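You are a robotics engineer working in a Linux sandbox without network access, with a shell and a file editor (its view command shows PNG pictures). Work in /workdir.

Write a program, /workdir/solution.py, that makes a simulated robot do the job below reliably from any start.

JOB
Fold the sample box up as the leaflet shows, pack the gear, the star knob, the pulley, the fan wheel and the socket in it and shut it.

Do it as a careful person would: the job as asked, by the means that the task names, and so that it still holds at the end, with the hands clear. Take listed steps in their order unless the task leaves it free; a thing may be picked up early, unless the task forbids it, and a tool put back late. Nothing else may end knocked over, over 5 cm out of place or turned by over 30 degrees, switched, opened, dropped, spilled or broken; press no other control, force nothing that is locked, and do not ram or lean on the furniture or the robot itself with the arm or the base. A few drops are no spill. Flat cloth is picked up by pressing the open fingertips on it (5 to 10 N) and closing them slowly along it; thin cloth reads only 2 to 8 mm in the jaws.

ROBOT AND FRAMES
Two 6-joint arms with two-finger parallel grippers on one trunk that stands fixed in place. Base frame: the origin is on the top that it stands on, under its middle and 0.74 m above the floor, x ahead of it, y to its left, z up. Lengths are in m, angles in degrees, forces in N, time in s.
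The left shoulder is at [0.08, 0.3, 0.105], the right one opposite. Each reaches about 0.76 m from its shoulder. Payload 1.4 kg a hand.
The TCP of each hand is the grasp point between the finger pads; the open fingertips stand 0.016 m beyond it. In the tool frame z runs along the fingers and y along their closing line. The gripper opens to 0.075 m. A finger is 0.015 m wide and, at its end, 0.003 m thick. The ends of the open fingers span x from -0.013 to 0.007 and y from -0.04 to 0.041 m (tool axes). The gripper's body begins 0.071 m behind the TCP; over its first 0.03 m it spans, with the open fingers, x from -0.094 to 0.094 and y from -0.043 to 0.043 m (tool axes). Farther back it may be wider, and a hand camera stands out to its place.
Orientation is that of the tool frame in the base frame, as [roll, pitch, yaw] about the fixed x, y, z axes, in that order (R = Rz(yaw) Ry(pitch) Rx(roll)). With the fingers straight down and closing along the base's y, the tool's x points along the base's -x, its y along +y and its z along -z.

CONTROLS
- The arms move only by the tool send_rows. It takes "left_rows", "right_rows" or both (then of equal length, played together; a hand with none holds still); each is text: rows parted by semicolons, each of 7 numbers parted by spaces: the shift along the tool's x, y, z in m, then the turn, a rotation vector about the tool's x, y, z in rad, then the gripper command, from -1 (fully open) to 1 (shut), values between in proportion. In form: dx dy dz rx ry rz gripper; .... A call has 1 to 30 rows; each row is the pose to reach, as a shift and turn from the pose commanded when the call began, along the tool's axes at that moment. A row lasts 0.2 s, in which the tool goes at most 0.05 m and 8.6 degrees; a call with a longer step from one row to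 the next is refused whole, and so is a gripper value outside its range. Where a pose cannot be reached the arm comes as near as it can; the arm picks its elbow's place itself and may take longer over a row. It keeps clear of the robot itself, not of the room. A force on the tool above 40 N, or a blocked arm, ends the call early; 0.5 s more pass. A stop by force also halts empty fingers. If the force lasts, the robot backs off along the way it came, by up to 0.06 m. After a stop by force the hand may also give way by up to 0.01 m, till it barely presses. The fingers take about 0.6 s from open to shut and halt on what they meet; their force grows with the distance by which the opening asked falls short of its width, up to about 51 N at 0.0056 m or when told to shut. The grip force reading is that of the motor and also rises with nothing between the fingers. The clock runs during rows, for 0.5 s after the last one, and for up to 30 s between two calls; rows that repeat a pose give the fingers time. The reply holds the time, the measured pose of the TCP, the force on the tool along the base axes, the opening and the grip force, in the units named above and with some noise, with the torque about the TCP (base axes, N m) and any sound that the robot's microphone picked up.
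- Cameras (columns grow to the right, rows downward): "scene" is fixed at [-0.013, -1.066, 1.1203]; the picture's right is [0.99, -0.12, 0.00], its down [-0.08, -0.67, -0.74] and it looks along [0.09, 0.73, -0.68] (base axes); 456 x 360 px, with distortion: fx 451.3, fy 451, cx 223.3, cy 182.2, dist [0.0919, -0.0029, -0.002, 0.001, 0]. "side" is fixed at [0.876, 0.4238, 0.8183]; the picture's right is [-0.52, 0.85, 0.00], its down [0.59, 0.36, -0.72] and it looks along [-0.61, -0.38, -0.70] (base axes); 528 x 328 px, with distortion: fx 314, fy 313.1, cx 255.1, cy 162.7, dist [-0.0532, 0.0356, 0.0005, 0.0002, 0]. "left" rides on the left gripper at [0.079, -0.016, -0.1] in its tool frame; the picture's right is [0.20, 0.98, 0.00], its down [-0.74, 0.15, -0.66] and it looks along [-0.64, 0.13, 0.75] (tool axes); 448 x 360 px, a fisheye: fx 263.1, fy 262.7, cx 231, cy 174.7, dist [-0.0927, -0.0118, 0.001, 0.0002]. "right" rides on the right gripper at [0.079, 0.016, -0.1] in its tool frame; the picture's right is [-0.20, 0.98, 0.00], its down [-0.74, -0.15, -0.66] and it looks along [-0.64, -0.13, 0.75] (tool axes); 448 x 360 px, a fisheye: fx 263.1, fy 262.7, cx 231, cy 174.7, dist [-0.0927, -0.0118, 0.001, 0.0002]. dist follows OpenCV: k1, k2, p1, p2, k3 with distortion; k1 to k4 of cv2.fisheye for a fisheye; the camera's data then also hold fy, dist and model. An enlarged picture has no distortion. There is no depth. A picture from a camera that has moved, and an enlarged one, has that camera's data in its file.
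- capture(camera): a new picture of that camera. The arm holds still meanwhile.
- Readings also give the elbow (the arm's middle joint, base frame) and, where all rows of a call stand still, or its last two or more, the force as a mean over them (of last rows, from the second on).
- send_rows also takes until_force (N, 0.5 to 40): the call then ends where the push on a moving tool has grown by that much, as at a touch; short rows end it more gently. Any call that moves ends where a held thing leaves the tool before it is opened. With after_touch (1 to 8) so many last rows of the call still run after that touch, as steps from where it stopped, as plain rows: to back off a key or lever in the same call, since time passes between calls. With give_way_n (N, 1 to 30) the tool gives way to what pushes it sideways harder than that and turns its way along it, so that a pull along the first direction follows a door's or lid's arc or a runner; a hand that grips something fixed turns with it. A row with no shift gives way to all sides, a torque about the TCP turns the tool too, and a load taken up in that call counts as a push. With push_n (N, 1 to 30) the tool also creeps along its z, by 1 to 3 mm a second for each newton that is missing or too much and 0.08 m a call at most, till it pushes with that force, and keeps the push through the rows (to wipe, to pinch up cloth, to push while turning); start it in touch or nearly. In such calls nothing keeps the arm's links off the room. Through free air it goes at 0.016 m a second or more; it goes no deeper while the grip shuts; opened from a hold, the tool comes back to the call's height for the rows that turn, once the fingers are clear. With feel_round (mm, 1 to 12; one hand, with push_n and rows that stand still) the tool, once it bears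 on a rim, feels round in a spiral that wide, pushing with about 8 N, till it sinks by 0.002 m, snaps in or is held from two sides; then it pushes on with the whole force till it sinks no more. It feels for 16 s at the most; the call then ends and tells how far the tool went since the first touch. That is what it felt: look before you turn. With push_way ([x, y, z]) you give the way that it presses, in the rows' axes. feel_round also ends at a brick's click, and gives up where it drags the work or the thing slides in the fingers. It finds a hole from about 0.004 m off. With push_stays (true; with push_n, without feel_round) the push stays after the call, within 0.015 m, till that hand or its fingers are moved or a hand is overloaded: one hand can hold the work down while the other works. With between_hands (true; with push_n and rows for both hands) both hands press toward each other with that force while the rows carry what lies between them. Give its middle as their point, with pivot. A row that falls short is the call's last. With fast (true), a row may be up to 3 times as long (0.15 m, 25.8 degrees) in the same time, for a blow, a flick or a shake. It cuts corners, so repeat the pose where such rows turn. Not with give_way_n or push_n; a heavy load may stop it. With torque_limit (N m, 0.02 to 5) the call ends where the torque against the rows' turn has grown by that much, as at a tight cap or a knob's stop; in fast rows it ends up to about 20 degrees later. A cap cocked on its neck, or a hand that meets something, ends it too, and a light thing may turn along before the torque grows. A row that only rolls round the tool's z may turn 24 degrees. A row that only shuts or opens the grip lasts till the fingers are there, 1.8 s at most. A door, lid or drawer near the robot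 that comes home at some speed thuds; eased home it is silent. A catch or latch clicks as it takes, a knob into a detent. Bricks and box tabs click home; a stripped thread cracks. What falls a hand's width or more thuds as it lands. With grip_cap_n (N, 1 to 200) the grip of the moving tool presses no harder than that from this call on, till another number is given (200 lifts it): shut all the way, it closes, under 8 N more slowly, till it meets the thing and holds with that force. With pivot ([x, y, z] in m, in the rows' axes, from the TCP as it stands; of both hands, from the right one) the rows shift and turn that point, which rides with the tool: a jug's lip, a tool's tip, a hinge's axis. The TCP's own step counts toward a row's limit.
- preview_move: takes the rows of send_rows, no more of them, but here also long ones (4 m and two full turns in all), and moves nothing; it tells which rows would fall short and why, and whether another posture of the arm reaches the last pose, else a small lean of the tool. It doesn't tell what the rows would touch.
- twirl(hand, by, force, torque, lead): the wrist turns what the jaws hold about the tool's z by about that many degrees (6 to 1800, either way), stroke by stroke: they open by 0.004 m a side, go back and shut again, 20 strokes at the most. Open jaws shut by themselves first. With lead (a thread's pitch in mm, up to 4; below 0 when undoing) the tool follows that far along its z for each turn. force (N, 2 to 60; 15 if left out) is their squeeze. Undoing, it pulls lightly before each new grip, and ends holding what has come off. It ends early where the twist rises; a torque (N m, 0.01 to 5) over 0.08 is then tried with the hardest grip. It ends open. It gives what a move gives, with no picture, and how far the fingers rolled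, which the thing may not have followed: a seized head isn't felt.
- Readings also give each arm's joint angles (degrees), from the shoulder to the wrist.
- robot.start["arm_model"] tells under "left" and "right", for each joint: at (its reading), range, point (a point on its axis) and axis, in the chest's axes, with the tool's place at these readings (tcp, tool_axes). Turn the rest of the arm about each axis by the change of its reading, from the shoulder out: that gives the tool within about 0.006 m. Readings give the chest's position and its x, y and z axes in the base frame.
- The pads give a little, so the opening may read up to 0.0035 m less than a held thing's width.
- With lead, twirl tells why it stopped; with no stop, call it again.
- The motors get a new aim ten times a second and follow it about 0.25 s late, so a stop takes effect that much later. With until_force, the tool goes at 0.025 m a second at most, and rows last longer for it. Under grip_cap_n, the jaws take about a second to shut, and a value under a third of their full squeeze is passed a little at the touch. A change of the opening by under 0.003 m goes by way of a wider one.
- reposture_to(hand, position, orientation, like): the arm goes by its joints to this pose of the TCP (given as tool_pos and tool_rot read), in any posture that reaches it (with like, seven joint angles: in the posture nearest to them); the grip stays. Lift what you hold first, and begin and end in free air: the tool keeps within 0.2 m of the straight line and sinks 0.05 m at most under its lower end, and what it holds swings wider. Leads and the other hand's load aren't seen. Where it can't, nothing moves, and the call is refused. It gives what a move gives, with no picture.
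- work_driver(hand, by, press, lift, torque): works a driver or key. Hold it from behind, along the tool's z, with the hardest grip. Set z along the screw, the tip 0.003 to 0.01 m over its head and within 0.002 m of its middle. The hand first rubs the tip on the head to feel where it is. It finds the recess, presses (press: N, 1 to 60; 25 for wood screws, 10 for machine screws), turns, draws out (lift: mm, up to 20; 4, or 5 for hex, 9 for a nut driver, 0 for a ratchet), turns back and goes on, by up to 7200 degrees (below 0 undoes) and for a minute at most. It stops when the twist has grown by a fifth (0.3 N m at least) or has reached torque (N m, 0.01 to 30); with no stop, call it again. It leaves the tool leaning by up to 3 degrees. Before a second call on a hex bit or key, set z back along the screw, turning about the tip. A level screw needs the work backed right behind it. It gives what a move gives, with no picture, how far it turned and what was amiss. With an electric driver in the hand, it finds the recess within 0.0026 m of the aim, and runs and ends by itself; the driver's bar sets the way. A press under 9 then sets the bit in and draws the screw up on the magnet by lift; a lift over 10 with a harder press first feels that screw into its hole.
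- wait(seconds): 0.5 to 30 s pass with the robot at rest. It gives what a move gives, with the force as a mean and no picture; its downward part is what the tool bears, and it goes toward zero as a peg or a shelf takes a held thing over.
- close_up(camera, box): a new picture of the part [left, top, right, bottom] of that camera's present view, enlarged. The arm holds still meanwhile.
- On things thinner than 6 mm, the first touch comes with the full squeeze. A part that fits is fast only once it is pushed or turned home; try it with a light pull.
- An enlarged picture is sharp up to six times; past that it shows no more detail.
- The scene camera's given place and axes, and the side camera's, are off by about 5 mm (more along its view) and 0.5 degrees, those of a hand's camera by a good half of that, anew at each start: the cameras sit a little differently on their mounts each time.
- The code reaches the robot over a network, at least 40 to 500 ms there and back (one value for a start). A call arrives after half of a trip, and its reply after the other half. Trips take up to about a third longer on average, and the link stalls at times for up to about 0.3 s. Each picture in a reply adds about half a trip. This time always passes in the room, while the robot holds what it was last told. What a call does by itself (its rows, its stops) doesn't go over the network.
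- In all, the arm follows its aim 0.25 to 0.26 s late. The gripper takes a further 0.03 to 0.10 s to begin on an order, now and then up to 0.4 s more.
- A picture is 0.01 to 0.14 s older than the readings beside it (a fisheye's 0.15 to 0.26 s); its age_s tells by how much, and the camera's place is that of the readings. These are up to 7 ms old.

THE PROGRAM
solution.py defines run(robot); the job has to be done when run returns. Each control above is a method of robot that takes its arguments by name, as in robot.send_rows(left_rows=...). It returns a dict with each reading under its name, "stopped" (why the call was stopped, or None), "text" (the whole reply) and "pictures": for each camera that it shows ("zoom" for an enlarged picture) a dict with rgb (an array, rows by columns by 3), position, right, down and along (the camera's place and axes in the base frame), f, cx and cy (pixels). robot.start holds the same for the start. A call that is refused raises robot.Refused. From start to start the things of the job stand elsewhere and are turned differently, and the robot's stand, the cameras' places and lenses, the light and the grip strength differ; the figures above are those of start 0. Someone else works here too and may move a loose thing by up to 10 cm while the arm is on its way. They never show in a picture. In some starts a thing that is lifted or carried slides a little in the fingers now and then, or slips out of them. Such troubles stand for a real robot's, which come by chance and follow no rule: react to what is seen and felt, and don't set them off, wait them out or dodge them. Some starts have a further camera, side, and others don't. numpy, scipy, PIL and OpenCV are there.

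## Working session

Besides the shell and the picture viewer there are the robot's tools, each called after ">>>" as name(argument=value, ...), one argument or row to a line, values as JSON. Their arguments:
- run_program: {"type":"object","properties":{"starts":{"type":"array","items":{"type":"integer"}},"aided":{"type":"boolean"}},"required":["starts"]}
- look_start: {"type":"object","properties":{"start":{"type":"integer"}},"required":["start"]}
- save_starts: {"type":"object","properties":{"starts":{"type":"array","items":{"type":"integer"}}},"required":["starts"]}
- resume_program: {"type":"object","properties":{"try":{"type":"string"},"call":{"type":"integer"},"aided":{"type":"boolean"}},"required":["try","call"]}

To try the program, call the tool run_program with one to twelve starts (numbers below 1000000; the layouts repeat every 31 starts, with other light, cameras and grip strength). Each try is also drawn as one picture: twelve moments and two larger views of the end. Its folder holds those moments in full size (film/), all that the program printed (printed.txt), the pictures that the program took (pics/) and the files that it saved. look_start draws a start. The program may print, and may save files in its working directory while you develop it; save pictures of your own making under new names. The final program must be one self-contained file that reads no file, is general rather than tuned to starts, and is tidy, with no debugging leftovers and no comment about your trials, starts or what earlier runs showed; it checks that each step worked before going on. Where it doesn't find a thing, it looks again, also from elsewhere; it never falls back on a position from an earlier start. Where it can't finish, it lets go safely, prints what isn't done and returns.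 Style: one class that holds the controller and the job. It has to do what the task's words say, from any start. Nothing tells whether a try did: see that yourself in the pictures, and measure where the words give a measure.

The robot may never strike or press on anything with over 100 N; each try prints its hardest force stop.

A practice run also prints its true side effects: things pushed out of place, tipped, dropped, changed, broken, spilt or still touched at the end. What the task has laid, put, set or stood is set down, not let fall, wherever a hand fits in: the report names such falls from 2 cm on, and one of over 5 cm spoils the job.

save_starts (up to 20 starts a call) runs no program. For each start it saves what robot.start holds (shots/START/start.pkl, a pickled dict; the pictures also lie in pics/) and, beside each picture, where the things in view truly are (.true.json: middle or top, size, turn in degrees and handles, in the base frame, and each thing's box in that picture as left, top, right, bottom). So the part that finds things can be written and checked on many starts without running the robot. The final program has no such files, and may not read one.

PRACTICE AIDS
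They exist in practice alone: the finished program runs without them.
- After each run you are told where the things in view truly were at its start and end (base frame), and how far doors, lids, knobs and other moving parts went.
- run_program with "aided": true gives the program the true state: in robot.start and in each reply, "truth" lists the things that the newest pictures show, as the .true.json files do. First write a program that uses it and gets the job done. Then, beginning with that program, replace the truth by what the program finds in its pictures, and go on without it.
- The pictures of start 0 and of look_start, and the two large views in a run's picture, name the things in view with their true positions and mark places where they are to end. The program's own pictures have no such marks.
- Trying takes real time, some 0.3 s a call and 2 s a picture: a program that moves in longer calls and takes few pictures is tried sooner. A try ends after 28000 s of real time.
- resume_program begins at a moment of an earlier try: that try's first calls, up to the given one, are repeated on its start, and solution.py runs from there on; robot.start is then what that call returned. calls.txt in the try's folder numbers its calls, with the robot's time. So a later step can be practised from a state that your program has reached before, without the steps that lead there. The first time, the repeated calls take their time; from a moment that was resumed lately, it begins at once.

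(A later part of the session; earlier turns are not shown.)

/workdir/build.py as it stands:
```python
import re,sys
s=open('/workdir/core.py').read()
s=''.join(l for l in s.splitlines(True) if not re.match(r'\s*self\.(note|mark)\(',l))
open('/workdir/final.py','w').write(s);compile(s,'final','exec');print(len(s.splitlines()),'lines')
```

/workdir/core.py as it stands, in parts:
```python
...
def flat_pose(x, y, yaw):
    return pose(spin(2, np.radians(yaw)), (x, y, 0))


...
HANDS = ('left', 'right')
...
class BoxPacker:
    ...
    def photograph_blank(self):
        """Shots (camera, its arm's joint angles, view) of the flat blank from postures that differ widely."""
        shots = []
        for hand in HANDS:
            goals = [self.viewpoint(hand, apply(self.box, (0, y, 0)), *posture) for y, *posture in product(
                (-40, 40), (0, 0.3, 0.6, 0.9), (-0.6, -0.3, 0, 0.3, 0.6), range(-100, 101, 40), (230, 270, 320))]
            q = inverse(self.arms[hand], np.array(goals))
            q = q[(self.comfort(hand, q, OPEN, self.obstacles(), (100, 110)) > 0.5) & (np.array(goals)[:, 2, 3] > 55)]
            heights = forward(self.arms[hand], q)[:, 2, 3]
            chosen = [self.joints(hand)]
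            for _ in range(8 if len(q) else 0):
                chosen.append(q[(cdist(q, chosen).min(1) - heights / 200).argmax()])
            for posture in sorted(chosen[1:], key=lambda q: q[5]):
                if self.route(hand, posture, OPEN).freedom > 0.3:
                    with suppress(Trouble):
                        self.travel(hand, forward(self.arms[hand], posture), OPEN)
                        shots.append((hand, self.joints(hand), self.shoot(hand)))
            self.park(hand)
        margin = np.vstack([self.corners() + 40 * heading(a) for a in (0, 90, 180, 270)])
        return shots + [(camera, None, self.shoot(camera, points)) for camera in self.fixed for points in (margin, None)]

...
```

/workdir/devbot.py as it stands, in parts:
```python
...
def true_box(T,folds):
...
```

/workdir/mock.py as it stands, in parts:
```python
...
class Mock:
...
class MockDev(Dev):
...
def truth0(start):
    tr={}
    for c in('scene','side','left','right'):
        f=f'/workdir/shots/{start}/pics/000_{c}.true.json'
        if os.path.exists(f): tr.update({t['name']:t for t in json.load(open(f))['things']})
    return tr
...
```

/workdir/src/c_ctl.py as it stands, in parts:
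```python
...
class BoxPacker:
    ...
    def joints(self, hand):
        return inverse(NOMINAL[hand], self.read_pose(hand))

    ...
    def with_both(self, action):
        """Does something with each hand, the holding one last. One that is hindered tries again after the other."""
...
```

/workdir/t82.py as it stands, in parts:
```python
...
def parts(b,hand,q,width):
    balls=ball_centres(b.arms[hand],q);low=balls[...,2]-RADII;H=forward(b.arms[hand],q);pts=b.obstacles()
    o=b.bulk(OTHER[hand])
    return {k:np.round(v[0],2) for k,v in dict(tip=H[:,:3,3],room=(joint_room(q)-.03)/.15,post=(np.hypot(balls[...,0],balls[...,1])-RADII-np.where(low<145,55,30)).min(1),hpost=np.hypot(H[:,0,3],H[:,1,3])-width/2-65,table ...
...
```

```bash
cd /workdir && for d in runs/062_start839400 runs/063_start403055; do echo == $d; cat $d/printed.txt; ls $d; grep -n -i "stop" $d/calls.txt | head; done; cat src/e_fold.py
```

```text
== runs/062_start839400
Trying again to lift the left lid wing: the left arm was stopped: stopped in row 1 (left hand): the force on the tool passed its limit at 40 N (the readings are from after the stop); the commanded pose is now the measured one.
calls.txt
film
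film.png
pics
printed.txt
solution.py
== runs/063_start403055
Trying again to lift the right lid wing: the left arm was stopped: stopped in row 3 (left hand): the force on the tool passed its limit at 40 N (the readings are from after the stop); the commanded pose is now the measured one.
calls.txt
film
film.png
pics
printed.txt
solution.py

    # ------------------------------------------------------------ folding
    # A step first yields its plan, without moving. Resumed with the hands in place, it does the work.

    def swing_room(self, name):
        """The most merit that a plan to swing a panel up can have, as it may catch on the robot's post."""
        poses = panel_poses({**self.folds, name: 20})
        dots = np.vstack([apply(self.box @ poses[member], DOTS[member]) for member in family(name)])
        return (np.hypot(dots[:, 0], dots[:, 1]).min() - 47) / 15

    def prise(self, name):
        """Lifts a flat panel's edge: one finger presses the card down, the other one nips the edge and rolls up."""
        p = PANELS[name]
        across, least = cross(p.out, Z), 74 - reach_of(name)

        def jaws(roll, width, side, along, press=0, shut=False):
            anchor = p.hinge + across * along + p.out * (reach_of(name) - 70) + Z * CARD / 2
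            middle = anchor + (p.out * cos(roll) + Z * sin(roll)) * width / 2
            return Way(tool(middle, p.out * sin(roll) - Z * cos(roll), side * across), least if shut else width, -press * Z)

        def raised(way, height):
            return way._replace(pose=shifted(way.pose, height * Z))

        options = [Option((28 - top) / 20 + abs(along) / 200, hand,
                          [raised(jaws(0, OPEN, side, along), HOVER), jaws(-3, OPEN, side, along), jaws(top, OPEN, side, along)],
                          (side, along, top))
                   for hand, side, along, top in product(HANDS, (1, -1), (0, 25, -25), (28, 22))]
        plan = self.alone(options, [self.obstacles(family(name))], {name: 23.0})
        yield plan._replace(merit=min(plan.merit, self.swing_room(name)), mishaps=[{name: angle} for angle in range(0, 67, 3)])
        hand, (side, along, top) = plan.work.hand, plan.work.choice
        self.follow(hand, [raised(jaws(-3.5, OPEN, side, along), 8)])
        for roll, press, shrink in [(13, 20, 3)] + [(top, 28, 9)] * 3:
            self.follow(hand, [raised(jaws(-3.5, OPEN, side, along), 3)], dwell=0)
            self.follow(hand, [raised(jaws(-3.5, OPEN, side, along), 1), raised(jaws(-3.5, OPEN, side, along, 20), 1)], speed=5, dwell=0)
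            excess = np.clip(self.reading[f'{hand}_ft_force'][2] - 20, 0, 8)
            self.aim[hand] = self.aim[hand]._replace(width=least)
            self.follow(hand, [raised(jaws(-3.3, 70, side, along, 20 - excess, True), 0.6)], dwell=4, grip_cap_n=11 if roll == top else 13)
            width = self.width(hand)
            self.follow(hand, [jaws(roll / 2, width - shrink / 3, side, along, press, True),
                               jaws(roll, width - shrink, side, along, press, True)], turn=4, dwell=0)
            self.note(f'nip {width:.1f} {self.width(hand):.1f} {self.reading[hand + "_grasp_force"]}')
            enough = self.reading[f'{hand}_grasp_force'] > 3 or self.width(hand) < least + 2
            slack = min(self.width(hand) + 7, OPEN)
            self.aim[hand] = self.aim[hand]._replace(width=slack)
            self.follow(hand, [jaws(roll, slack, side, along, press), raised(jaws(roll, slack, side, along), 3)]
                        + [raised(jaws(roll, OPEN, side, along), 4)] * 2, dwell=0)
            if roll == top and enough:
                break
        self.follow(hand, [raised(jaws(top / 2, OPEN, side, along), 30), plan.work.ways[0]], grip_cap_n=200)

    def push_over(self, name, top, seconds):
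        """Folds a lifted panel past upright with one fingertip, so that it stays up when let go."""
        p = PANELS[name]
        across, far, start = cross(p.out, Z), reach_of(name), self.folds[name]
        overlap = np.clip(far * sin(start) - 4, 4, 10)

        def finger(angle, side, lean, slant, along, gap=0, load=1):
            def ray(a):
                return p.out * cos(a) + Z * sin(a)
            contact = max(angle, 99 - lean)
            spot = p.hinge + far * ray(angle) + CARD / 2 * ray(angle - 90) - overlap * ray(contact) + (2 + gap) * ray(contact - 90)
            force = crease_moment(name, max(angle, 90)) / (far - overlap) * ray(max(angle, 90) + 90)
            fingers = -ray(90 - lean) * cos(slant) + across * sin(slant)
            return Way(tool(spot + across * along, fingers, side * across), 0, load * force)

        def above(way):
            return Way(shifted(way.pose, (HOVER - way.pose[2, 3]) * Z))

        options = []
        for grasp in product((1, -1), (12, 24, 2), (0, 18, -18), (0, 22, -22)):
            first = finger(start, *grasp, 10)
            cost = {12: 0, 24: 0.12, 2: 0.5}[grasp[1]] + abs(grasp[2]) / 120 + abs(grasp[3]) / 300
            options += [Option(cost, hand, [above(first), first, finger(80, *grasp), finger(top, *grasp)], grasp) for hand in HANDS]
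        middle = np.array([0, 195 if p.parent == 'lid' else 0, 0])
        spots = [(middle - p.out * back + across * along)[:2] for back, along in ((40, 0), (40, 30), (40, -30), (20, 35), (20, -35))]
        rest = sprung_back(top)
        result = {**dict.fromkeys(family(name), -6.0), name: rest}
        plan = self.with_holder(options, [self.obstacles(family(name))], result, spots, [{name: 90}, {name: top}])
        yield plan._replace(merit=min(plan.merit, self.swing_room(name)))
        hand, grasp = plan.work.hand, plan.work.choice
        self.follow(hand, [finger(start, *grasp, 10, 0)], dwell=0)
        self.follow(hand, [finger(start, *grasp, 0, 0)] + [finger(a, *grasp) for a in np.linspace(start, 95, 9)])
        load, angles = 1, np.linspace(95, top, 9)[1:]
        for stretch in np.split(angles, 2 if top > 120 else 1):
            load = np.clip(load * self.trim(hand), 1, 2)
            self.follow(hand, [finger(a, *grasp, 0, load) for a in stretch])
        self.trim(hand)
        self.note('over', hand)
        self.call('wait', seconds=seconds)
        self.follow(hand, [finger(a, *grasp, 3, 0) for a in np.linspace(top, rest - 20, 6)] + [above(finger(rest - 20, *grasp, 8))])

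    def stand_up(self, name, top, seconds):
        return self.prise(name) if self.folds[name] < LIFTED else self.push_over(name, top, seconds)

    def fold_ear(self, name, top, seconds=3):
        """Swings an ear inward, past square, with the edge of the shut fingers."""
        p = PANELS[name]
        swing = np.sign(p.hinge[0] * p.hinge[1])
        start, free, poses = self.folds[name] - 6, sprung_back(top) - 12, {}

        def finger(angle, turn, share, lead, slant, gap=0, load=1):
            if angle not in poses:
                side = self.folds[p.parent] - 7 * sin(min(angle, 90))
                poses[angle] = panel_poses({**self.folds, p.parent: side, name: angle})[name]
            inward = poses[angle][:3, 2]
            lean = np.interp(angle, [45, 115], [lead, 0])
            T = tool((0, 0, 0), -np.sign(p.hinge[0]) * X * sin(lean) + Y * sin(slant) - Z, heading(turn + swing * share * angle))
            thickness = (apply(T, FINGER_CORNERS) @ inward).max()
            spot = apply(poses[angle], p.hinge * (0.89, 1, 1) + 38 * p.out - (CARD / 2 + thickness + gap) * Z)
            return Way(shifted(T, spot), 0, load * inward * crease_moment(name, angle) / 38)

        def above(way):
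            return Way(shifted(way.pose, (HOVER + 8 - way.pose[2, 3]) * Z))

        options = []
        for grasp in product(range(0, 360, 30), (0.5, 1) if 'front' in name else (0, 0.5, 1), (28, 18), (0, 15, -15)):
            ways = [finger(start, *grasp, 12)] + [finger(max(a, start), *grasp) for a in (30, 60, min(top - 20, 100), top)]
            blunt = sum(max(0, -way.pose[:3, 0] @ unit(way.force)) * weight for way, weight in zip(ways, (3, 3, 2, 1, 1)))
            cost = blunt / 12 + (28 - grasp[2]) / 40 + abs(grasp[3]) / 100
            options += [Option(cost, hand, [above(ways[0])] + ways + [above(finger(free, *grasp, 5))], grasp) for hand in HANDS]
        spots = ((45, 35), (45, 55), (20, 50), (50, 20)) if 'front' in name else ((50, 105), (50, 140), (20, 150), (50, 180))
        spots = [(-np.sign(p.hinge[0]) * x, y) for x, y in spots]
        plan = self.with_holder(options, [self.obstacles([name])], {name: sprung_back(top + 6)}, spots, [{name: 100}])
        yield plan
        hand, grasp = plan.work.hand, plan.work.choice
        poses.clear()
        self.follow(hand, [finger(start, *grasp, 12, 0)] + [finger(a, *grasp) for a in np.linspace(start, top, 16)])
        self.note('over', hand)
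        self.call('wait', seconds=seconds)
        self.follow(hand, [finger(a, *grasp, 3, 0) for a in np.linspace(top, free, 6)] + [above(finger(free, *grasp, 5))])

    def slide(self, goal):
        """Takes the box by a wall that stands, lowers the tray if it is tilted and slides it to a pose on the table."""
        walls = [name for name in ('left side', 'right side', 'front wall') if self.folds[name] > 65]
        move, tilt, level = inv(self.box) @ goal, self.folds['floor'], {'floor': 0.0}

        def floor(angle):
            return panel_poses({**self.folds, 'floor': angle})['floor']

        options = []
        for name, along, side, slant, hand in product(walls, (0, 30, -30), (1, -1), (0, 15, -15, 30, -30), HANDS):
            p = PANELS[name]
            across = cross(p.out, Z)
            middle = p.hinge + across * along + 22 * Z + p.out * (33 * cos(self.folds[name]) - 3.3 * (name == 'front wall'))
            grasp = tool(middle, across * sin(slant) - Z * cos(slant), side * across)
            over = grasp @ pose(p=-55 * Z)
            ways = [Way(T, 36) for T in (floor(tilt) @ over, floor(tilt) @ grasp, grasp, move @ grasp, move @ over)]
            options.append(Option(abs(along) / 300 + abs(slant) / 100, hand, ways, (name, along, side, slant)))
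        tray = family('left side') + family('right side') + family('front wall')
        scenes = [self.obstacles(tray + ['floor'])] * 2 + [self.obstacles(tray, level), self.obstacles(tray, level, move)]
        plan = self.alone(options, scenes, {})
        yield plan
        hand, grasp, tilt, wall = plan.work.hand, plan.work.ways[2].pose, self.folds['floor'], plan.work.choice[0]
        straightened = shifted(grasp, -PANELS[wall].out * 33 * cos(self.folds[wall]))
        self.park(OTHER[hand])
        self.follow(hand, [plan.work.ways[0], Way(floor(tilt) @ grasp, 36)])
        self.grip(hand, 0, 25)
        self.note('pinch', hand)
        if self.width(hand) < 0.7:
            raise Trouble('the wall was missed')
        lowering = [Way(floor(angle) @ grasp) for angle in np.arange(tilt, 0, -6)]
        there = inv(self.box) @ goal @ straightened
        self.follow(hand, lowering + [Way(shifted(grasp, 3 * Z)), Way(shifted(there, 3 * Z)), Way(there)], speed=14, turn=4)
        self.parts, self.box, self.folds['floor'] = self.parts_with_box_at(goal), goal, 0.0
        self.grip(hand, 36, dwell=1)
        self.follow(hand, [Way(straightened @ pose(p=-55 * Z), 36)])

    def at_front(self, route, result):
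        """The plan for work on the front wall, with the floor held down. route(side, slant, along) gives the ways."""
        options = []
        for grasp in product((1, -1), (0, 15, 30, 40, -15, -30, -40), self.overhanging(-101, (0, 20, -20, 45, -45))):
            options += [Option(abs(grasp[1]) / 150 + abs(grasp[2]) / 200, hand, route(*grasp), grasp) for hand in HANDS]
        scene = self.obstacles(family('front wall') + ['left front ear', 'right front ear'])
        return self.with_holder(options, [scene], result, [(0, 50), (35, 50), (-35, 50)], [], leans=(15, 30, 42))

    def crease_front(self, top=118):
        """Takes the overhanging inner wall between the jaws and bends it up, so that it will roll over later."""
        def bending(lean, hook, *grasp, spare=0):
            inner = np.array([0, -114, 3.5 + spare])
            width = max(9, (inner - PANELS['wall top'].hinge - 48.8 * ray(hook)) @ leaning(90, lean + 90) + 1.5 + spare)
            return astride(inner, lean, width, (spare == 0) * (2.5 * sin(hook) * Y - 4 * Z), *grasp)

        def route(*grasp):
            fork, loose = bending(50, 0, *grasp, spare=7), bending(20, 58, *grasp, spare=4)
            bend = [bending(*stage, *grasp) for stage in ((50, 0), (35, 30), (15, 60), (0, 84), (-15, 104), (90 - top, top))]
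            return [moved(fork, 50 * Z - 62 * Y), moved(fork, -62 * Y), fork, *bend,
                    bending(0, 84, *grasp, spare=2), loose, moved(loose, 70 * ray(60))]

        plan = self.at_front(route, {'wall top': 55.0, 'inner wall': 3.0})
        yield plan
        hand, ways = plan.work.hand, plan.work.ways
        self.follow(hand, ways[1:3], grip_cap_n=25)
        self.follow(hand, ways[3:-3], speed=8)
        self.note('bend', hand)
        self.follow(hand, ways[-3:])

    def raise_front(self):
        """Pushes the overhanging front wall up against the ears."""
        def lifting(wall, *grasp, gap=0):
            contact = max(wall, 45)
            inner = PANELS['front wall'].hinge + 45.2 * ray(wall) - 9 * ray(contact) + (4 + gap) * ray(contact - 90)
            return astride(inner, 45, 0, 5.5 * (gap == 0) * ray(contact + 90), *grasp)

        def route(*grasp):
            near, free = lifting(0, *grasp, gap=10), lifting(42, *grasp, gap=8)
            return ([moved(near, (0, y, z)) for y, z in ((-65, 65), (-55, 25), (-18, 0), (0, 0))]
                    + [lifting(wall, *grasp) for wall in np.linspace(0, 96, 8)] + [free, moved(free, 30 * Z - 45 * Y)])

        plan = self.at_front(route, {'front wall': 48.0})
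        yield plan
        hand, ways = plan.work.hand, plan.work.ways
        self.follow(hand, ways[1:4])
        self.follow(hand, ways[4:-2], speed=8)
        self.trim(hand, 2)
        self.note('lift', hand)
        self.follow(hand, ways[-2:], speed=12)

    def roll_front(self):
        """One finger holds the front wall upright while the other one rolls the inner wall over. Then its tabs are pressed home."""
        rolled = self.folds['wall top'] + self.folds['inner wall'] > 150

        def jaws(y, z, lean, push, press, *grasp, width=33):
            return astride(np.array([0, y, z]) + leaning(90, lean + 90) * width, lean, width, push * Y - press * Z, *grasp)

        def route(*grasp):
            stages = [(-142, 54, 45, 0, 0), (-130, 40, 45, 0, 0), (-98, 38, 45, 1.5, 0.5), (-81.5, 37.5, 45, 2.5, 1), (-83.5, 37.5, 30, 1, 2),
                      (-85, 37.5, 15, 0.5, 3), (-86.5, 37.5, 4, 0, 4), (-87, 34, 0, 0, 5), (-86.5, 30, 0, 0.5, 5), (-84, 25, 0, 1, 5)]
            return ([jaws(*stage, *grasp) for stage in ([(-89, 70, 0, 0, 0), (-89, 30, 0, 0, 0)] if rolled else stages)]
                    + [jaws(-80, 15, 0, 1, 3, *grasp, width=29), jaws(-79, 7, 0, 0, 1, *grasp, width=24)])

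        plan = self.at_front(route, dict.fromkeys(TRAY, 90.0))
        unrolled = [{'front wall': wall, 'wall top': top, 'inner wall': inner}
                    for wall, top, inner in product((35, 45, 55), (45, 55), (5, 20, 35, 50))]
        yield plan._replace(mishaps=unrolled + [{**plan.result, 'wall top': 72.0, 'inner wall': 106.0}])
        hand, ways, (side, slant, along), clicks = plan.work.hand, plan.work.ways, plan.work.choice, self.clicks
        if not rolled:
            self.follow(hand, ways[1:4], speed=8, grip_cap_n=25)
            self.trim(hand, 2)
            self.note('upright', hand)
            for way in ways[4:-2]:
                self.follow(hand, [way], speed=5, turn=4)
                self.note('roll', hand)
                if self.tip(hand)[2, 3] > way.pose[2, 3] + 7:
                    raise Trouble('the inner wall is caught on the ears')
        self.follow(hand, ways[-3:], speed=6)
        self.note('down', hand)
        if self.width(hand) > 36:
            raise Trouble('the inner wall has not gone down')
        pinch = shifted(ways[-1].pose, -4.5 * Y)
        for force in (8, 6, 12):
            self.follow(hand, [Way(pinch)], dwell=5, grip_cap_n=50)
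            self.note('shut', hand)
            self.grip(hand, 0, force)
            self.note('eased', hand)
            self.follow(hand, [Way(shifted(pinch, -2 * Z), 0, -(8 + force) * Z)], dwell=3)
            self.note('dragged', hand)
            self.follow(hand, [Way(pinch)], dwell=0)
            self.grip(hand, 30)
            if self.clicks > clicks:
                break
            self.follow(hand, [Way(shifted(pinch, 3 * Z), 30)])
        for x in (along, 35, -35):
            press = astride(np.array([0, -72, 48]), 0, 0, -22 * Z, side, slant, x)
            hover = Way(shifted(press.pose, 16 * Z))
            self.follow(hand, [hover._replace(width=self.aim[hand].width), hover, hover])
            self.follow(hand, [Way(press.pose), press], speed=4, dwell=3)
            self.note('press', hand)
            self.follow(hand, [Way(press.pose), Way(shifted(press.pose, 35 * Z))])
            if self.clicks >= clicks + 2:
                self.locked = set(TRAY)
                return
        raise Trouble('the tabs have not clicked home')

    def fold_back(self, top=92):
        """Holds the back wall down and swings the overhanging tray up against it. The tray stays tilted."""
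        def tilted(angle):
            return {'floor': angle, 'back wall': angle}

        def finger(angle, lean, side, slant, along, gap=0):
            contact = max(angle, 90 - lean)
            spot = PANELS['floor'].hinge + 154.5 * ray(angle) - 16 * ray(contact) + (4 + gap) * ray(contact - 90) + along * X
            push = 2.0 * (gap == 0) * ray(contact + 90)
            return Way(tool(spot, leaning(90, lean) * cos(slant) + X * sin(slant), side * X), 0, push)

        options = []
        for grasp in product((62, 52), (1, -1), (0, 15, 30, 42, -15, -30, -42), self.overhanging(-38, (0, 25, -25, 60, -60))):
            first = finger(0, *grasp, 10)
            ways = [Way(shifted(first.pose, 45 * Z - 45 * Y)), first] + [finger(a, *grasp) for a in (30, 60, top)]
            cost = (62 - grasp[0]) / 50 + abs(grasp[2]) / 150 + abs(grasp[3]) / 200
            options += [Option(cost, hand, ways, grasp) for hand in HANDS]
        tray = [name for name in PANELS if name not in family('back wall')]
        plan = self.with_holder(options, [self.obstacles(tray)], tilted(40.0), [(0, 110)], [tilted(70), tilted(top)],
                                leans=(20, 32, 44), towards=(180, 160, 200, 140, 220, 120, 240))
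        yield plan
        hand, grasp = plan.work.hand, plan.work.choice
        self.follow(hand, [Way(shifted(plan.work.ways[1].pose, -30 * Y)), Way(plan.work.ways[1].pose)])
        for angles in ((0, 10, 20, 30), (40, 50, 60), (70, 80, top)):
            self.follow(hand, [finger(a, *grasp) for a in angles], speed=14)
            self.note('lift', hand)
        self.call('wait', seconds=4)
        last = finger(35, *grasp, 10)
        self.follow(hand, [finger(a, *grasp, 1) for a in np.linspace(top, 42, 6)] + [last, Way(last.pose @ pose(p=-45 * Z))], speed=14)

    def shut_lid(self):
        """One hand holds the front wall down while the other one pushes the lid over; then the first one tucks the flap in."""
        back, lid, flap = (self.folds[name] for name in ('back wall', 'lid', 'lid flap'))

        def pushing(back, lid, y, width, load, *grasp, gap=0):
            spot, inward = on_panel('lid', y, 2.5 + gap, back, lid, flap)
            return astride(spot + leaning(90, 30) * width, -60, width, load * inward, *grasp)

        def clasping(lid, push, *grasp):
            wall = np.array([0, 78.3, 33])
            span = wall - on_panel('lid', 158, 0.5, 90, lid, flap)[0]
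            return astride(wall, np.degrees(np.arctan2(span[2], span[1])), np.linalg.norm(span), -push * Y - 4.5 * sin(lid) * Z, *grasp)

        def rear_route(*grasp):
            """The ways, and the angles of the back wall and the lid at each. A lid that was over before needs no raising."""
            if lid > 25:
                end, behind = clasping(68, 5, *grasp), max(25, on_panel('lid', 158, 0, back, lid, flap)[0][1] - 22)
                ways = [Way(shifted(end.pose, behind * Y + z * Z), end.width) for z in (40, 0)]
                return ways + [end], [(back, lid), (back, lid), (90, max(lid, 68))]
            first = pushing(back, lid, 240, 0, 0, *grasp, gap=15)
            rising = [(back + t * (80 - back), lid + 6 * t) for t in np.linspace(0, 1, 5)]
            ways = ([Way(first.pose @ pose(p=-40 * Z)), first] + [pushing(*stage, 240, 0, k / 4, *grasp) for k, stage in enumerate(rising)]
                    + [pushing(84, lid + 6, 200, 0, 1.5, *grasp), pushing(88, lid + 8, 162, 45, 2.4, *grasp)]
                    + [clasping(angle, 5, *grasp) for angle in (40, 54, 68)])
            return ways, rising[:1] * 2 + rising + [(84, lid + 6), (88, lid + 8), (90, 40), (90, 54), (90, 68)]

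        def front_route(*grasp):
            hold = astride(np.array([0, -72.5, 49.5]), 45, 0, -16 * Z, *grasp)
            away = [Way(shifted(hold.pose, d)) for d in (4 * Z, 6 * Z - 45 * Y, 70 * Z - 45 * Y)]
            return [Way(shifted(hold.pose, 30 * Z)), hold], away, astride(np.array([0, -52, 48]), 25, 0, -4 * Z, *grasp)

        rears, fronts, checked = [], [], (0, 1, 2) if lid > 25 else (0, 1, 4, 6, 8, 9, 11)
        for hand, grasp in product(HANDS, product((1, -1), (0, 15, 30, 42, -15, -30, -42), (0, 25, -25))):
            cost = abs(grasp[1]) / 150 + abs(grasp[2]) / 200
            ways, angles = rear_route(*grasp)
            rears.append(Option(cost, hand, [ways[k] for k in checked], grasp))
            start, away, press = front_route(*grasp)
            fronts.append(Option(cost, hand, start + [away[-1], tucking(166, 105, 0, grasp), press], grasp))
        touched = ['lid', 'back wall', 'lid flap', 'front wall', 'wall top', 'inner wall', 'left front ear', 'right front ear']
        plan = self.paired(self.rate(rears, [self.obstacles(touched, lid_folds(*angles[k], flap)) for k in checked]),
                           self.rate(fronts, [self.obstacles(touched)]), lid_folds(88.0, 92.0, 88.0))
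        unshut = AJAR + [lid_folds(*pair, flap) for pair in [*product(range(0, 91, 3), [0]), *product(range(45, 86, 8), range(8, 76, 8))]]
        yield plan._replace(mishaps=unshut)
        rear, front = plan.work, plan.hold
        (_, hold), away, press = front_route(*front.choice)
        ways = rear_route(*rear.choice)[0]
        if lid <= 25:
            self.follow(rear.hand, ways[1:7], speed=14)
            self.note('rise', rear.hand)
        for way in ways[1 if lid > 25 else 7:] + [clasping(68, 0, *rear.choice)]:
            self.follow(rear.hand, [way], speed=10)
        self.note('relax', rear.hand)
        self.holder = None
        self.follow(front.hand, [Way(hold.pose)] + away, speed=14)
        over = lid_folds(89.0, max(lid, 65.0), flap)
        self.folds.update(over)
        self.look([over] + unshut)
        if self.folds['back wall'] < 75 or self.folds['lid'] < 45:
            raise Trouble('the lid has not come over')
        for attempt in range(3):
            if self.folds['back wall'] + self.folds['lid'] > 167 and self.folds['lid flap'] > 75:
                break
            if attempt == 2:
                raise Trouble('the flap has not gone in')
            self.tuck_flap(front.hand, front.choice)
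            self.follow(front.hand, [Way(self.aimed(front.hand).pose @ pose(p=-30 * Z), 30), away[-1]])
            self.note('free', front.hand)
            tucked = lid_folds(86.0, 83.0, 91.0)
            self.folds.update(tucked)
            self.look([tucked] + AJAR)
        self.follow(front.hand, [Way(shifted(press.pose, 45 * Z))])
        self.follow(front.hand, [press], speed=5, dwell=3, until_force=14)
        self.note('press', front.hand)
        self.follow(rear.hand, [Way(self.aimed(rear.hand).pose @ pose(p=-60 * Z), 48)])
        self.follow(front.hand, [Way(shifted(press.pose, 50 * Z))], speed=8)

    def tuck_flap(self, hand, grasp):
        """One finger bends the flap in and the other one takes the lid down, till the flap is behind the front wall.

        The box gives way meanwhile, so it is watched: a flap that is bent too far is no longer springy enough to hold the lid.
        """
        slope = self.folds['back wall'] + self.folds['lid']
        bend, width = (self.folds['lid flap'], 44) if slope > 162 else (min(self.folds['lid flap'], 62), 30)
        leant = 45 * (cos(self.folds['back wall']) - cos(88)) * Y
        self.follow(hand, [moved(tucking(slope, bend, 0, grasp, gap, width), leant) for gap in (22, 0)], speed=12)
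        self.note('touch', hand)
        for stage in ((slope + 1, max(bend, 78), 2), ((slope + 158) / 2, 98, 3.6)):
            self.follow(hand, [tucking(*stage, grasp, 0, width)], speed=8)
            self.note('tuck', hand)
        for bend in (109, 115, 121):
            ahead = 0.0
            for slope in (158, 160, 161.5, 163):
                way = tucking(slope, bend, 4, grasp)
                self.follow(hand, [moved(way, ahead * Y)], speed=8)
                self.folds.update(lid_folds(85.0, slope - 85.0, bend - 11.0))
                self.box = fit_box(self.box_views(), self.box, self.folds, self.slack())[0]
                ahead = np.clip(ahead + (way.pose - self.tip(hand))[1, 3] * 0.6, -5, 7)
                self.note(f'tuck {ahead:.1f}', hand)
            self.follow(hand, [moved(tucking(*stage, grasp), ahead * Y) for stage in ((166, bend - 1, 4), (169, bend - 4, 3.5))], speed=6)
            self.note('in', hand)
            if self.tip(hand)[2, 3] < self.aimed(hand).pose[2, 3] + 5:
                return
```

```bash
cd /workdir && head -5 runs/062_start839400/calls.txt; grep -n -i "limit\|stopp" runs/062_start839400/calls.txt runs/063_start403055/calls.txt | head; grep -l "force on the tool" runs/05[5-9]*/printed.txt runs/06*/printed.txt; grep -h "force on the tool" runs/05[5-9]*/printed.txt runs/06*/printed.txt | cut -c1-140; sed -n 1,164p src/g_job.py
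```

```text
1 1.6 s send_rows
2 4.0 s send_rows
3 4.1 s capture
4 4.4 s capture
5 9.4 s send_rows
runs/062_start839400/printed.txt
runs/063_start403055/printed.txt
Trying again to lift the left lid wing: the left arm was stopped: stopped in row 1 (left hand): the force on the tool passed its limit at 40
Trying again to lift the right lid wing: the left arm was stopped: stopped in row 3 (left hand): the force on the tool passed its limit at 4

    # ------------------------------------------------------------ the job

    def inside(self, box, x=0, y=0):
        """How far a point of the box is from the table's edge; below 0 it overhangs."""
        return self.edge - self.outward @ apply(box, (x, y, 0))

    def overhanging(self, y, places):
        """Those places along the box's front at which a finger has room under the card, from y outward."""
        return [x for x in places if max(self.inside(self.box, x + side, y) for side in (-8, 8)) < 9]

    def edge_stations(self, depth):
        """Poses in which the box overhangs from a depth before its middle on: first square to the table's edge, then askew."""
        along, stations = cross(Z, self.outward), []
        for skew, x in ((0, 0), (-55, 0), (55, 0), (-45, 0), (45, 0), (-60, 45), (60, 45), (-75, 45), (75, 45)):
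            middle = self.outward * (self.edge - depth * cos(skew) - (x - 8) * abs(sin(skew))) + along * (along @ WORK_MIDDLE)
            stations += [flat_pose(*(middle + along * shift)[:2], bearing(along) + skew) for shift in sorted(range(-150, 151, 30), key=abs)]
        return stations

    def table_stations(self, yaws):
        """Poses with the tray on the table."""
        shifts = sorted(product(range(-60, 61, 30), range(-90, 31, 30)), key=np.linalg.norm)
        stations = [flat_pose(*(WORK_MIDDLE[:2] + (10, -15) + shift), yaw) for shift, yaw in product(shifts, yaws)]
        return [box for box in stations if self.inside(box) > 68]

    def board_gap(self, goal):
        """How near the card comes to the board on its way to a pose."""
        poses = panel_poses({**self.folds, 'floor': 0.0})
        dots = np.vstack([apply(poses[name], DOTS[name][::3]) for name in PANELS])
        points = np.vstack([apply(blend(self.box, goal, t), dots[dots[:, 2] < 35]) for t in (0.25, 0.5, 0.75, 1)])[:, :2]
        outward = unit(self.board + np.roll(self.board, 1, 0) - 2 * self.board.mean(0))
        return (points @ outward.T - (self.board * outward).sum(1)).max(1).min()

    def rehearse(self, station, tasks):
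        """How many of the tasks could be done at a station, and the least merit of the plans for that."""
        trial, merits, count = copy(self), [1.0], 0
        trial.folds, trial.holder = dict(self.folds), None
        try:
            if station is not self.box:
                merits.append(self.board_gap(station) / 15)
                if min(merits) > 0:
                    merits.append(next(trial.slide(station)).merit + 0.2)
                trial.box, trial.folds['floor'], trial.parts = station, 0.0, self.parts_with_box_at(station)
            for task in tasks:
                while min(merits) > 0 and not task.done(trial):
                    plan = next(task.step(trial))
                    merits.append(plan.merit + 0.3)
                    if plan.result.items() <= trial.folds.items():
                        break
                    trial.folds.update(plan.result)
                count += min(merits) > 0
        except Trouble:
            pass
        return count, min(merit for merit in merits if merit > 0)

    def parts_with_box_at(self, box):
        return {name: part._replace(place=apply(box @ inv(self.box), part.place)) if self.packed(name) else part
                for name, part in self.parts.items()}

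    def best_station(self, stations, tasks):
        best, best_score = None, (0, np.inf)
        for rank, station in enumerate(stations):
            if best_score > (len(tasks), max(0.4, 0.6 - rank / 25)):
                break
            score = self.rehearse(station, tasks)
            self.note(f'station {station[:2, 3]} {bearing(station[:, 0]):.0f} does {score[0]} merit {score[1]:.2f}')
            if score > best_score:
                best, best_score = station, score
        if best is None:
            raise Trouble('no place was found to work at')
        return best

    def perform(self, step):
        """Does one step and looks at what came of it, also when it is cut short."""
        plan = next(step)
        before, most = {name: self.folds[name] for name in plan.result}, max(plan.result.values(), default=0)
        others = [{**before, **mishap} for mishap in plan.mishaps] or [
            {name: angle * part / most for name, angle in plan.result.items()} for part in np.arange(0, most + 13, 3)]
        try:
            self.take_up(plan)
            next(step, None)
        except Trouble:
            self.back_off()
            self.review([before] + others)
            raise
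        self.folds.update(plan.result)
        self.review([] if self.locked >= set(plan.result) else [plan.result, before] + others)

    def work_through(self, tasks, stations=lambda: [], suits=lambda: True):
        """Does tasks in turn, each till it is seen to be done, first moving the box to where they can be done."""
        settled = False
        for k, task in enumerate(tasks):
            for attempt in range(12):
                if task.done(self):
                    break
                self.whim = min(0.7, 0.1 * attempt)
                try:
                    if stations() and not (settled and suits() and self.rehearse(self.box, [task]) > (1, 0.3)):
                        station = self.best_station(([self.box] if suits() else []) + stations(), tasks[k:])
                        if station is not self.box:
                            self.perform(self.slide(station))
                        settled = True
                    if suits():
                        self.perform(task.step(self))
                except Trouble as trouble:
                    print(f'Trying again to {task.what}: {trouble}.')
                    settled = False
                    self.back_off()
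                    self.with_both(self.park)
            if not task.done(self):
                raise Trouble(f'could not {task.what}')
            self.mark(task.what)

    def stages(self):
        """The job in the leaflet's order: tasks, the stations to do them at, and whether the box's pose suits them."""
        def lift(name):
            return Task(f'lift the {name}', lambda job: job.prise(name), lambda job: job.folds[name] >= LIFTED)

        def fold(name, top, seconds, least):
            return Task(f'fold the {name}', lambda job: job.stand_up(name, top, seconds), lambda job: job.folds[name] >= least)

        def ear(name, top, least):
            return Task(f'fold the {name}', lambda job: job.fold_ear(name, top), lambda job: job.folds[name] >= least)

        def pack(name):
            return Task(f'pack the {name}', lambda job: job.pack(name), lambda job: job.packed(name) and name not in job.fallen)

        def at_edge(depth, leeway):
            ends = [self.inside(self.box, x, -depth) for x in (-45, 45)]
            return min(ends) < leeway and max(ends) > -leeway and self.outward @ self.box[:3, 1] < 0

        def on_table():
            return self.folds['floor'] < 5 and self.inside(self.box) > 55

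        near, far = sorted(('left side', 'right side'), key=lambda name: np.linalg.norm(apply(self.box, PANELS[name].hinge)))
        wings = ('left lid wing', 'right lid wing')
        front = [ear('right front ear', 135, 64), ear('left front ear', 135, 64),
                 Task('crease the inner wall', BoxPacker.crease_front, lambda job: job.folds['wall top'] > 35),
                 Task('raise the front wall', BoxPacker.raise_front, lambda job: job.folds['front wall'] > 32),
                 Task('roll the inner wall home', BoxPacker.roll_front, lambda job: 'inner wall' in job.locked)]
        back = Task('fold the back wall', BoxPacker.fold_back, lambda job: job.folds['back wall'] > 25)
        shut = Task('shut the lid', BoxPacker.shut_lid, lambda job: job.folds['back wall'] + job.folds['lid'] > 172 and job.folds['lid flap'] > 75)
        return [([fold(far, 147, 12, 78)],),
                ([fold(near, 147, 12, 78)], lambda: self.edge_stations(101)),
                (front, lambda: self.edge_stations(101), lambda: at_edge(101, 7)),
                ([ear('left back ear', 145, 72), ear('right back ear', 145, 72), back] + [lift(name) for name in (*wings, 'lid flap')]
                 + [fold(name, 162, 3, 84) for name in wings] + [fold('lid flap', 102, 1, 42)],
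                 lambda: self.edge_stations(12), lambda: self.folds['floor'] > 25 or at_edge(15, 20)),
                ([pack(name) for name in SPOTS], lambda: self.table_stations((0, 40, 80, 180, 140)), on_table),
                ([shut], lambda: self.table_stations((0, -15, 15, 180)), on_table)]

    def do_job(self):
        try:
            self.survey()
            for stage in self.stages():
                self.work_through(*stage)
        except Trouble as trouble:
            print(f'Not finished: {trouble}.')
        self.back_off()
        self.with_both(self.park)


def run(robot):
    BoxPacker(robot).do_job()
```

```bash
cd /workdir && cat > t83.py <<'E'
import glob,sys,json,numpy as np
for d in sys.argv[1:]:
    L=[l.split() for l in open(d+'/calls.txt')]
    s='';last=0
    for l in L[250:520]:
        t=float(l[1]);k={'send_rows':'r','close_up':'z','capture':'c','wait':'W'}[l[3]]
        s+=(f' {l[0]}:' if int(l[0])%10==0 else '')+(f' r{t-last:.1f}' if k=='r' else ' '+k);last=t
    print(d,s)
E
python3 t83.py runs/062_start839400 runs/063_start403055; ls runs/062_start839400/film
```

```text
runs/062_start839400  r414.9 r1.6 r2.3 r3.6 r2.8 z z c r13.0 260: r5.2 r3.2 z z c r1.7 r2.8 r2.6 r1.1 r1.4 270: z z c r3.7 z z c c r3.5 r6.6 280: z z c r6.7 r1.8 W r4.8 z z c 290: r3.9 r2.4 z z c c r3.5 r3.2 z z 300: c r4.8 W r2.8 z z c r3.2 r6.0 r3.2 310: z z c r3.5 r3.8 z z c r1.9 r2.2 320: r1.9 r2.2 W r4.2 z z c r3.1 r4.0 z 330: z c c r1.7 r0.7 r2.2 r1.6 r2.2 r2.6 r1.2 340: r2.1 r1.6 r2.5 r0.6 r2.4 z z c c r3.2 350: r4.0 r4.5 z z c r1.7 r0.8 r2.1 r1.6 r2.1 360: r2.6 r1.2 r2.2 r1.5 r2.4 r3.2 r2.0 z z c 370: r1.4 z z c r1.7 r0.8 r2.2 r1.6 r2.1 r2.5 380: r1.2 r2.2 r1.6 r2.5 r3.3 r1.6 r2.2 r1.5 r2.8 r3.2 390: r2.0 z z c r3.5 z z c r1.7 r0.8 400: r2.2 r1.5 r1.6 r2.6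 r1.1 r2.2 r1.6 r2.4 r3.4 r1.5 410: r2.2 r1.6 r2.4 r3.2 r1.9 z z c r3.3 z 420: z c r3.6 r3.8 z z c r1.5 r3.0 r1.6 430: r1.6 r1.1 W r2.8 z z c r4.5 r2.4 r6.4 440: z z c r3.6 r2.8 z z c r1.5 r3.0 450: r1.0 r0.9 r1.6 r1.0 r1.0 r1.8 r1.1 W r2.8 z 460: z c r4.1 r2.8 r4.0 z z c r3.6 r4.8 470: z z c r1.5 r3.0 r1.0 r2.4 r1.0 r0.9 r1.0 480: W r2.8 z z c r4.1 r4.8 r3.6 z z 490: c r1.7 r3.0 r6.0 r1.1 r1.4 z z c r2.1 500: z z c c r2.3 r3.5 r1.2 r4.8 r3.7 z 510: z c r2.5 r1.5 r1.6 c z z c r3.9 520: z
runs/063_start403055  r457.0 r2.0 r1.7 r2.5 r3.7 r2.9 z z c 260: r11.7 r5.3 r3.4 z z c r1.9 r3.8 r2.7 r1.4 270: r1.5 z z c r3.6 z z c c r3.7 280: r6.7 z z c r6.9 r1.9 W r5.0 z z 290: c r4.0 r2.5 z z c c r3.7 r3.3 z 300: z c r5.1 W r2.9 z z c r3.4 r6.2 310: r3.3 z z c r3.7 r3.9 z z c r2.1 320: r2.4 r2.1 r2.3 W r4.3 z z c r3.3 r4.1 330: z z c c r2.0 r0.9 r2.3 r1.7 r2.3 r2.7 340: r1.3 r2.3 r1.7 r2.5 r3.6 r2.1 z z c c 350: r2.4 z z c c r2.0 r0.9 r2.3 r1.2 r2.7 360: z z c c r3.2 r4.0 r4.6 z z c 370: r1.9 r0.9 r2.3 r1.7 r2.3 r2.7 r1.3 r2.3 r1.7 r2.7 380: r3.5 r2.1 z z c r3.6 z z c r1.9 390: r0.9 r2.3 r1.7 r2.4 r2.7 r1.4 r2.4 r1.7 r3.1 r3.3 400: r2.1 z z c r3.4 z z c r3.7 r4.7 410: z z c r1.7 r3.1 r1.7 r1.7 r1.3 r1.2 W 420: r2.9 z z c r4.2 r2.6 r6.3 z z c 430: r3.7 r2.9 z z c r1.7 r3.2 r1.1 r1.7 r1.2 440: r1.1 r1.9 r1.3 W r2.9 z z c r4.3 r2.9 450: r3.7 z z c r3.7 r4.9 z z c r1.6 460: r3.2 r1.1 r1.1 r2.5 W r2.9 z z c r4.3 470: r4.9 r3.8 z z c r1.9 r3.1 r5.6 r1.3 r1.5 480: z z c r4.5 z z c c c r2.3 490: r3.5 r1.3 r5.8 r2.7 z z c r2.7 r1.7 r1.7 500: c z z c r6.5 z z c r2.2 r3.8 510: r1.3 r2.5 z z c r2.7 r1.7 r1.7 c z 520: z
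00_0s.png
01_35s.png
02_70s.png
03_97s.png
04_153s.png
05_218s.png
06_317s.png
07_444s.png
08_617s.png
09_724s.png
10_849s.png
11_993s.png
```

```bash
cd /workdir && cat > t84.py <<'E'
from mock import *
MockDev.note=lambda *a,**k:None
exec(open('t82.py').read().split('for st in')[0].split('None\n',1)[1])
for st in map(int,sys.argv[1:]):
  worst=1;ns=set()
  for seed in range(30):
    m=Mock(st);b=MockDev(m);b.with_both(b.park)
    b.box=true_box(truth0(st),b.folds)[0]
    rng=np.random.default_rng(st+1000*seed);b.box=b.box@flat_pose(*rng.normal(0,12,2),rng.normal(0,3))
    old=b.route
    def route(hand,goal,width):
        global worst
        r=old(hand,goal,width);worst=min(worst,r.freedom)
        if r.freedom<.45: print(st,seed,hand,np.degrees(b.joints(hand)).round(),'->',np.degrees(goal).round(),'%.2f'%r.freedom,parts(b,hand,goal[None],75),flush=True)
        return r
    b.route=route
    try: S=b.photograph_blank();ns.add(tuple(sum(s[0]==h for s in S) for h in HANDS))
    except Trouble as e: print('TROUBLE',e)
  print(st,worst,ns,flush=True)
E
(OMP_NUM_THREADS=1 timeout 500 python3 t84.py 23 30 0 > /tmp/a.txt 2>&1 &  OMP_NUM_THREADS=1 timeout 500 python3 t84.py 25 19 20 > /tmp/b.txt 2>&1; wait); cat /tmp/a.txt /tmp/b.txt | sed 's/np.float64//g' | uniq | cut -c1-300
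```

```text
23 0.692885282341407 {(8, 8)}
30 0.7112669430648776 {(8, 8)}
0 0.7421347399443915 {(8, 8)}
25 0.6664598882971247 {(8, 8)}
19 0.753336071097887 {(8, 8)}
20 0.7442595339628999 {(8, 8)}
```

```bash
cd /workdir && cp core.py /tmp/core_keep.py && sed -i 's/, self.obstacles(), (100, 110))/, self.obstacles())/' core.py && python3 t78.py 2>&1 | cut -c1-170 | tail -32 | grep -v "^right"; sh mk.sh; cmp core.py /tmp/core_keep.py && python3 build.py && python3 lint.py; diff final_v8.py final.py; (OMP_NUM_THREADS=1 timeout 400 python3 mock.py 23 > /tmp/a.txt 2>&1 & OMP_NUM_THREADS=1 timeout 400 python3 mock.py 0 > /tmp/b.txt 2>&1; wait); grep -v station /tmp/a.txt /tmp/b.txt | tail; python3 -c "
for l in (23,20,29,0,7,15,30,11,25,19,13,23):
    print(l,end=' ')
import random;random.seed(9);print([31*random.randrange(1000,32000)+l for l in (23,20,29,0,7,15,30,11,25,19,13,2)])"
```

```text
left from [41 2.3 105 76 74 -109] to [14.2 -32 145 46 47 -76] 1.00 cam [351 178 181]
left from [14.2 -32 145 46 47 -76] to [123 -11.2 139 67 128 -41] 0.40 cam [224 299 83]
left from [14.2 -32 145 46 47 -76] to [123 -11.2 139 67 128 -41] 0.40 cam [224 299 83]
left from [123 -11.2 139 67 128 -41] to [47 0.1 109 75 74 -35] 0.45 cam [96 183 207]
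left from [123 -11.2 139 67 128 -41] to [47 0.1 109 75 74 -35] 0.45 cam [96 183 207]
left from [47 0.1 109 75 74 -35] to [76 24 90 81 118 9.6] 0.77 cam [190 217 202]
left from [47 0.1 109 75 74 -35] to [76 24 90 81 118 9.6] 0.77 cam [190 217 202]
left from [76 24 90 81 118 9.6] to [69 -26 135 47 114 30] 1.00 cam [112 85 191]
left from [76 24 90 81 118 9.6] to [69 -26 135 47 114 30] 1.00 cam [112 85 191]
left from [69 -26 135 47 114 30] to [11.8 -25 142 48 60 71] 1.00 cam [67 159 131]
left from [69 -26 135 47 114 30] to [11.8 -25 142 48 60 71] 1.00 cam [67 159 131]
left from [11.8 -25 142 48 60 71] to [105 -28 137 69 130 95] 0.67 cam [176 134 216]
left from [11.8 -25 142 48 60 71] to [105 -28 137 69 130 95] 0.67 cam [176 134 216]
left from [105 -28 137 69 130 95] to [-15.0 -8.0 105 63 90 -0.0] 0.74 cam [-35 138 111]
{'tip': array([[330, 372, 140]]), 'room': array([2.7]), 'post': array([215]), 'hpost': array([395]), 'table': array([203]), 'own': array([74]), 'fing': array([302]), 'arm
2008 lines
unused def run
unused def __init__
147 5 ['BoxPacker'] []
758a759
>         self.trail = {hand: () for hand in HANDS}
939,940c940,941
<         """Like leg, from where the arm is and if need be by way of its parking place."""
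<         start, hub = inverse(self.arms[hand], np.array([self.aim[hand].pose, shifted(self.parking(hand), 50 * Z)]))
---
>         """Like leg, from where the arm is and if need be by way of its parking place or back the way it came."""
>         start, parked = inverse(self.arms[hand], np.array([self.aim[hand].pose, shifted(self.parking(hand), 50 * Z)]))
943c944,946
<         if best.freedom < 0.3:
---
>         for hub in (parked, *self.trail[hand]):
>             if best.freedom >= 0.3:
>                 break
963c966
<         self.aim[hand] = Way(goal, width)
---
>         self.aim[hand], self.trail[hand] = Way(goal, width), stops[-2:-4:-1]
1221c1224
<             q = q[(self.comfort(hand, q, OPEN, self.obstacles()) > 0.5) & (np.array(goals)[:, 2, 3] > 55)]
---
>             q = q[(self.comfort(hand, q, OPEN, self.obstacles(), (100, 110)) > 0.5) & (np.array(goals)[:, 2, 3] > 55)]
/tmp/b.txt:  File "/workdir/core.py", line 561, in fit_box
/tmp/b.txt:    found = [(edges := visible_edges(view, poses)) + find_edges(view, edges, reach) for view in views]
/tmp/b.txt:                       ~~~~~~~~~~~~~^^^^^^^^^^^^^
/tmp/b.txt:  File "/workdir/core.py", line 489, in visible_edges
/tmp/b.txt:    owner, eye = rims[:, 6].astype(int), view.pose[:3, 3]
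/tmp/b.txt:                                         ^^^^^^^^^
/tmp/b.txt:AttributeError: 'NoneType' object has no attribute 'pose'
/tmp/b.txt:CRASH AttributeError("'NoneType' object has no attribute 'pose'")
/tmp/b.txt:end t 768 calls 278 pics 231 cpu 29
/tmp/b.txt:CRASH AttributeError("'NoneType' object has no attribute 'pose'") after pack the socket
23 20 29 0 7 15 30 11 25 19 13 23 [501324, 653903, 410221, 302343, 171716, 220084, 911275, 718343, 37535, 374685, 541738, 502047]
```

```bash
cd /workdir && cp final.py solution.py && cp final.py final_v9.py && rm -rf src_v9 && cp -r src src_v9 && python3 -c "import solution" && ls runs | grep -E "start(501324|653903|410221|302343|171716|220084|911275|718343|37535|374685|541738|502047)$"
```

```text
(no output)
```

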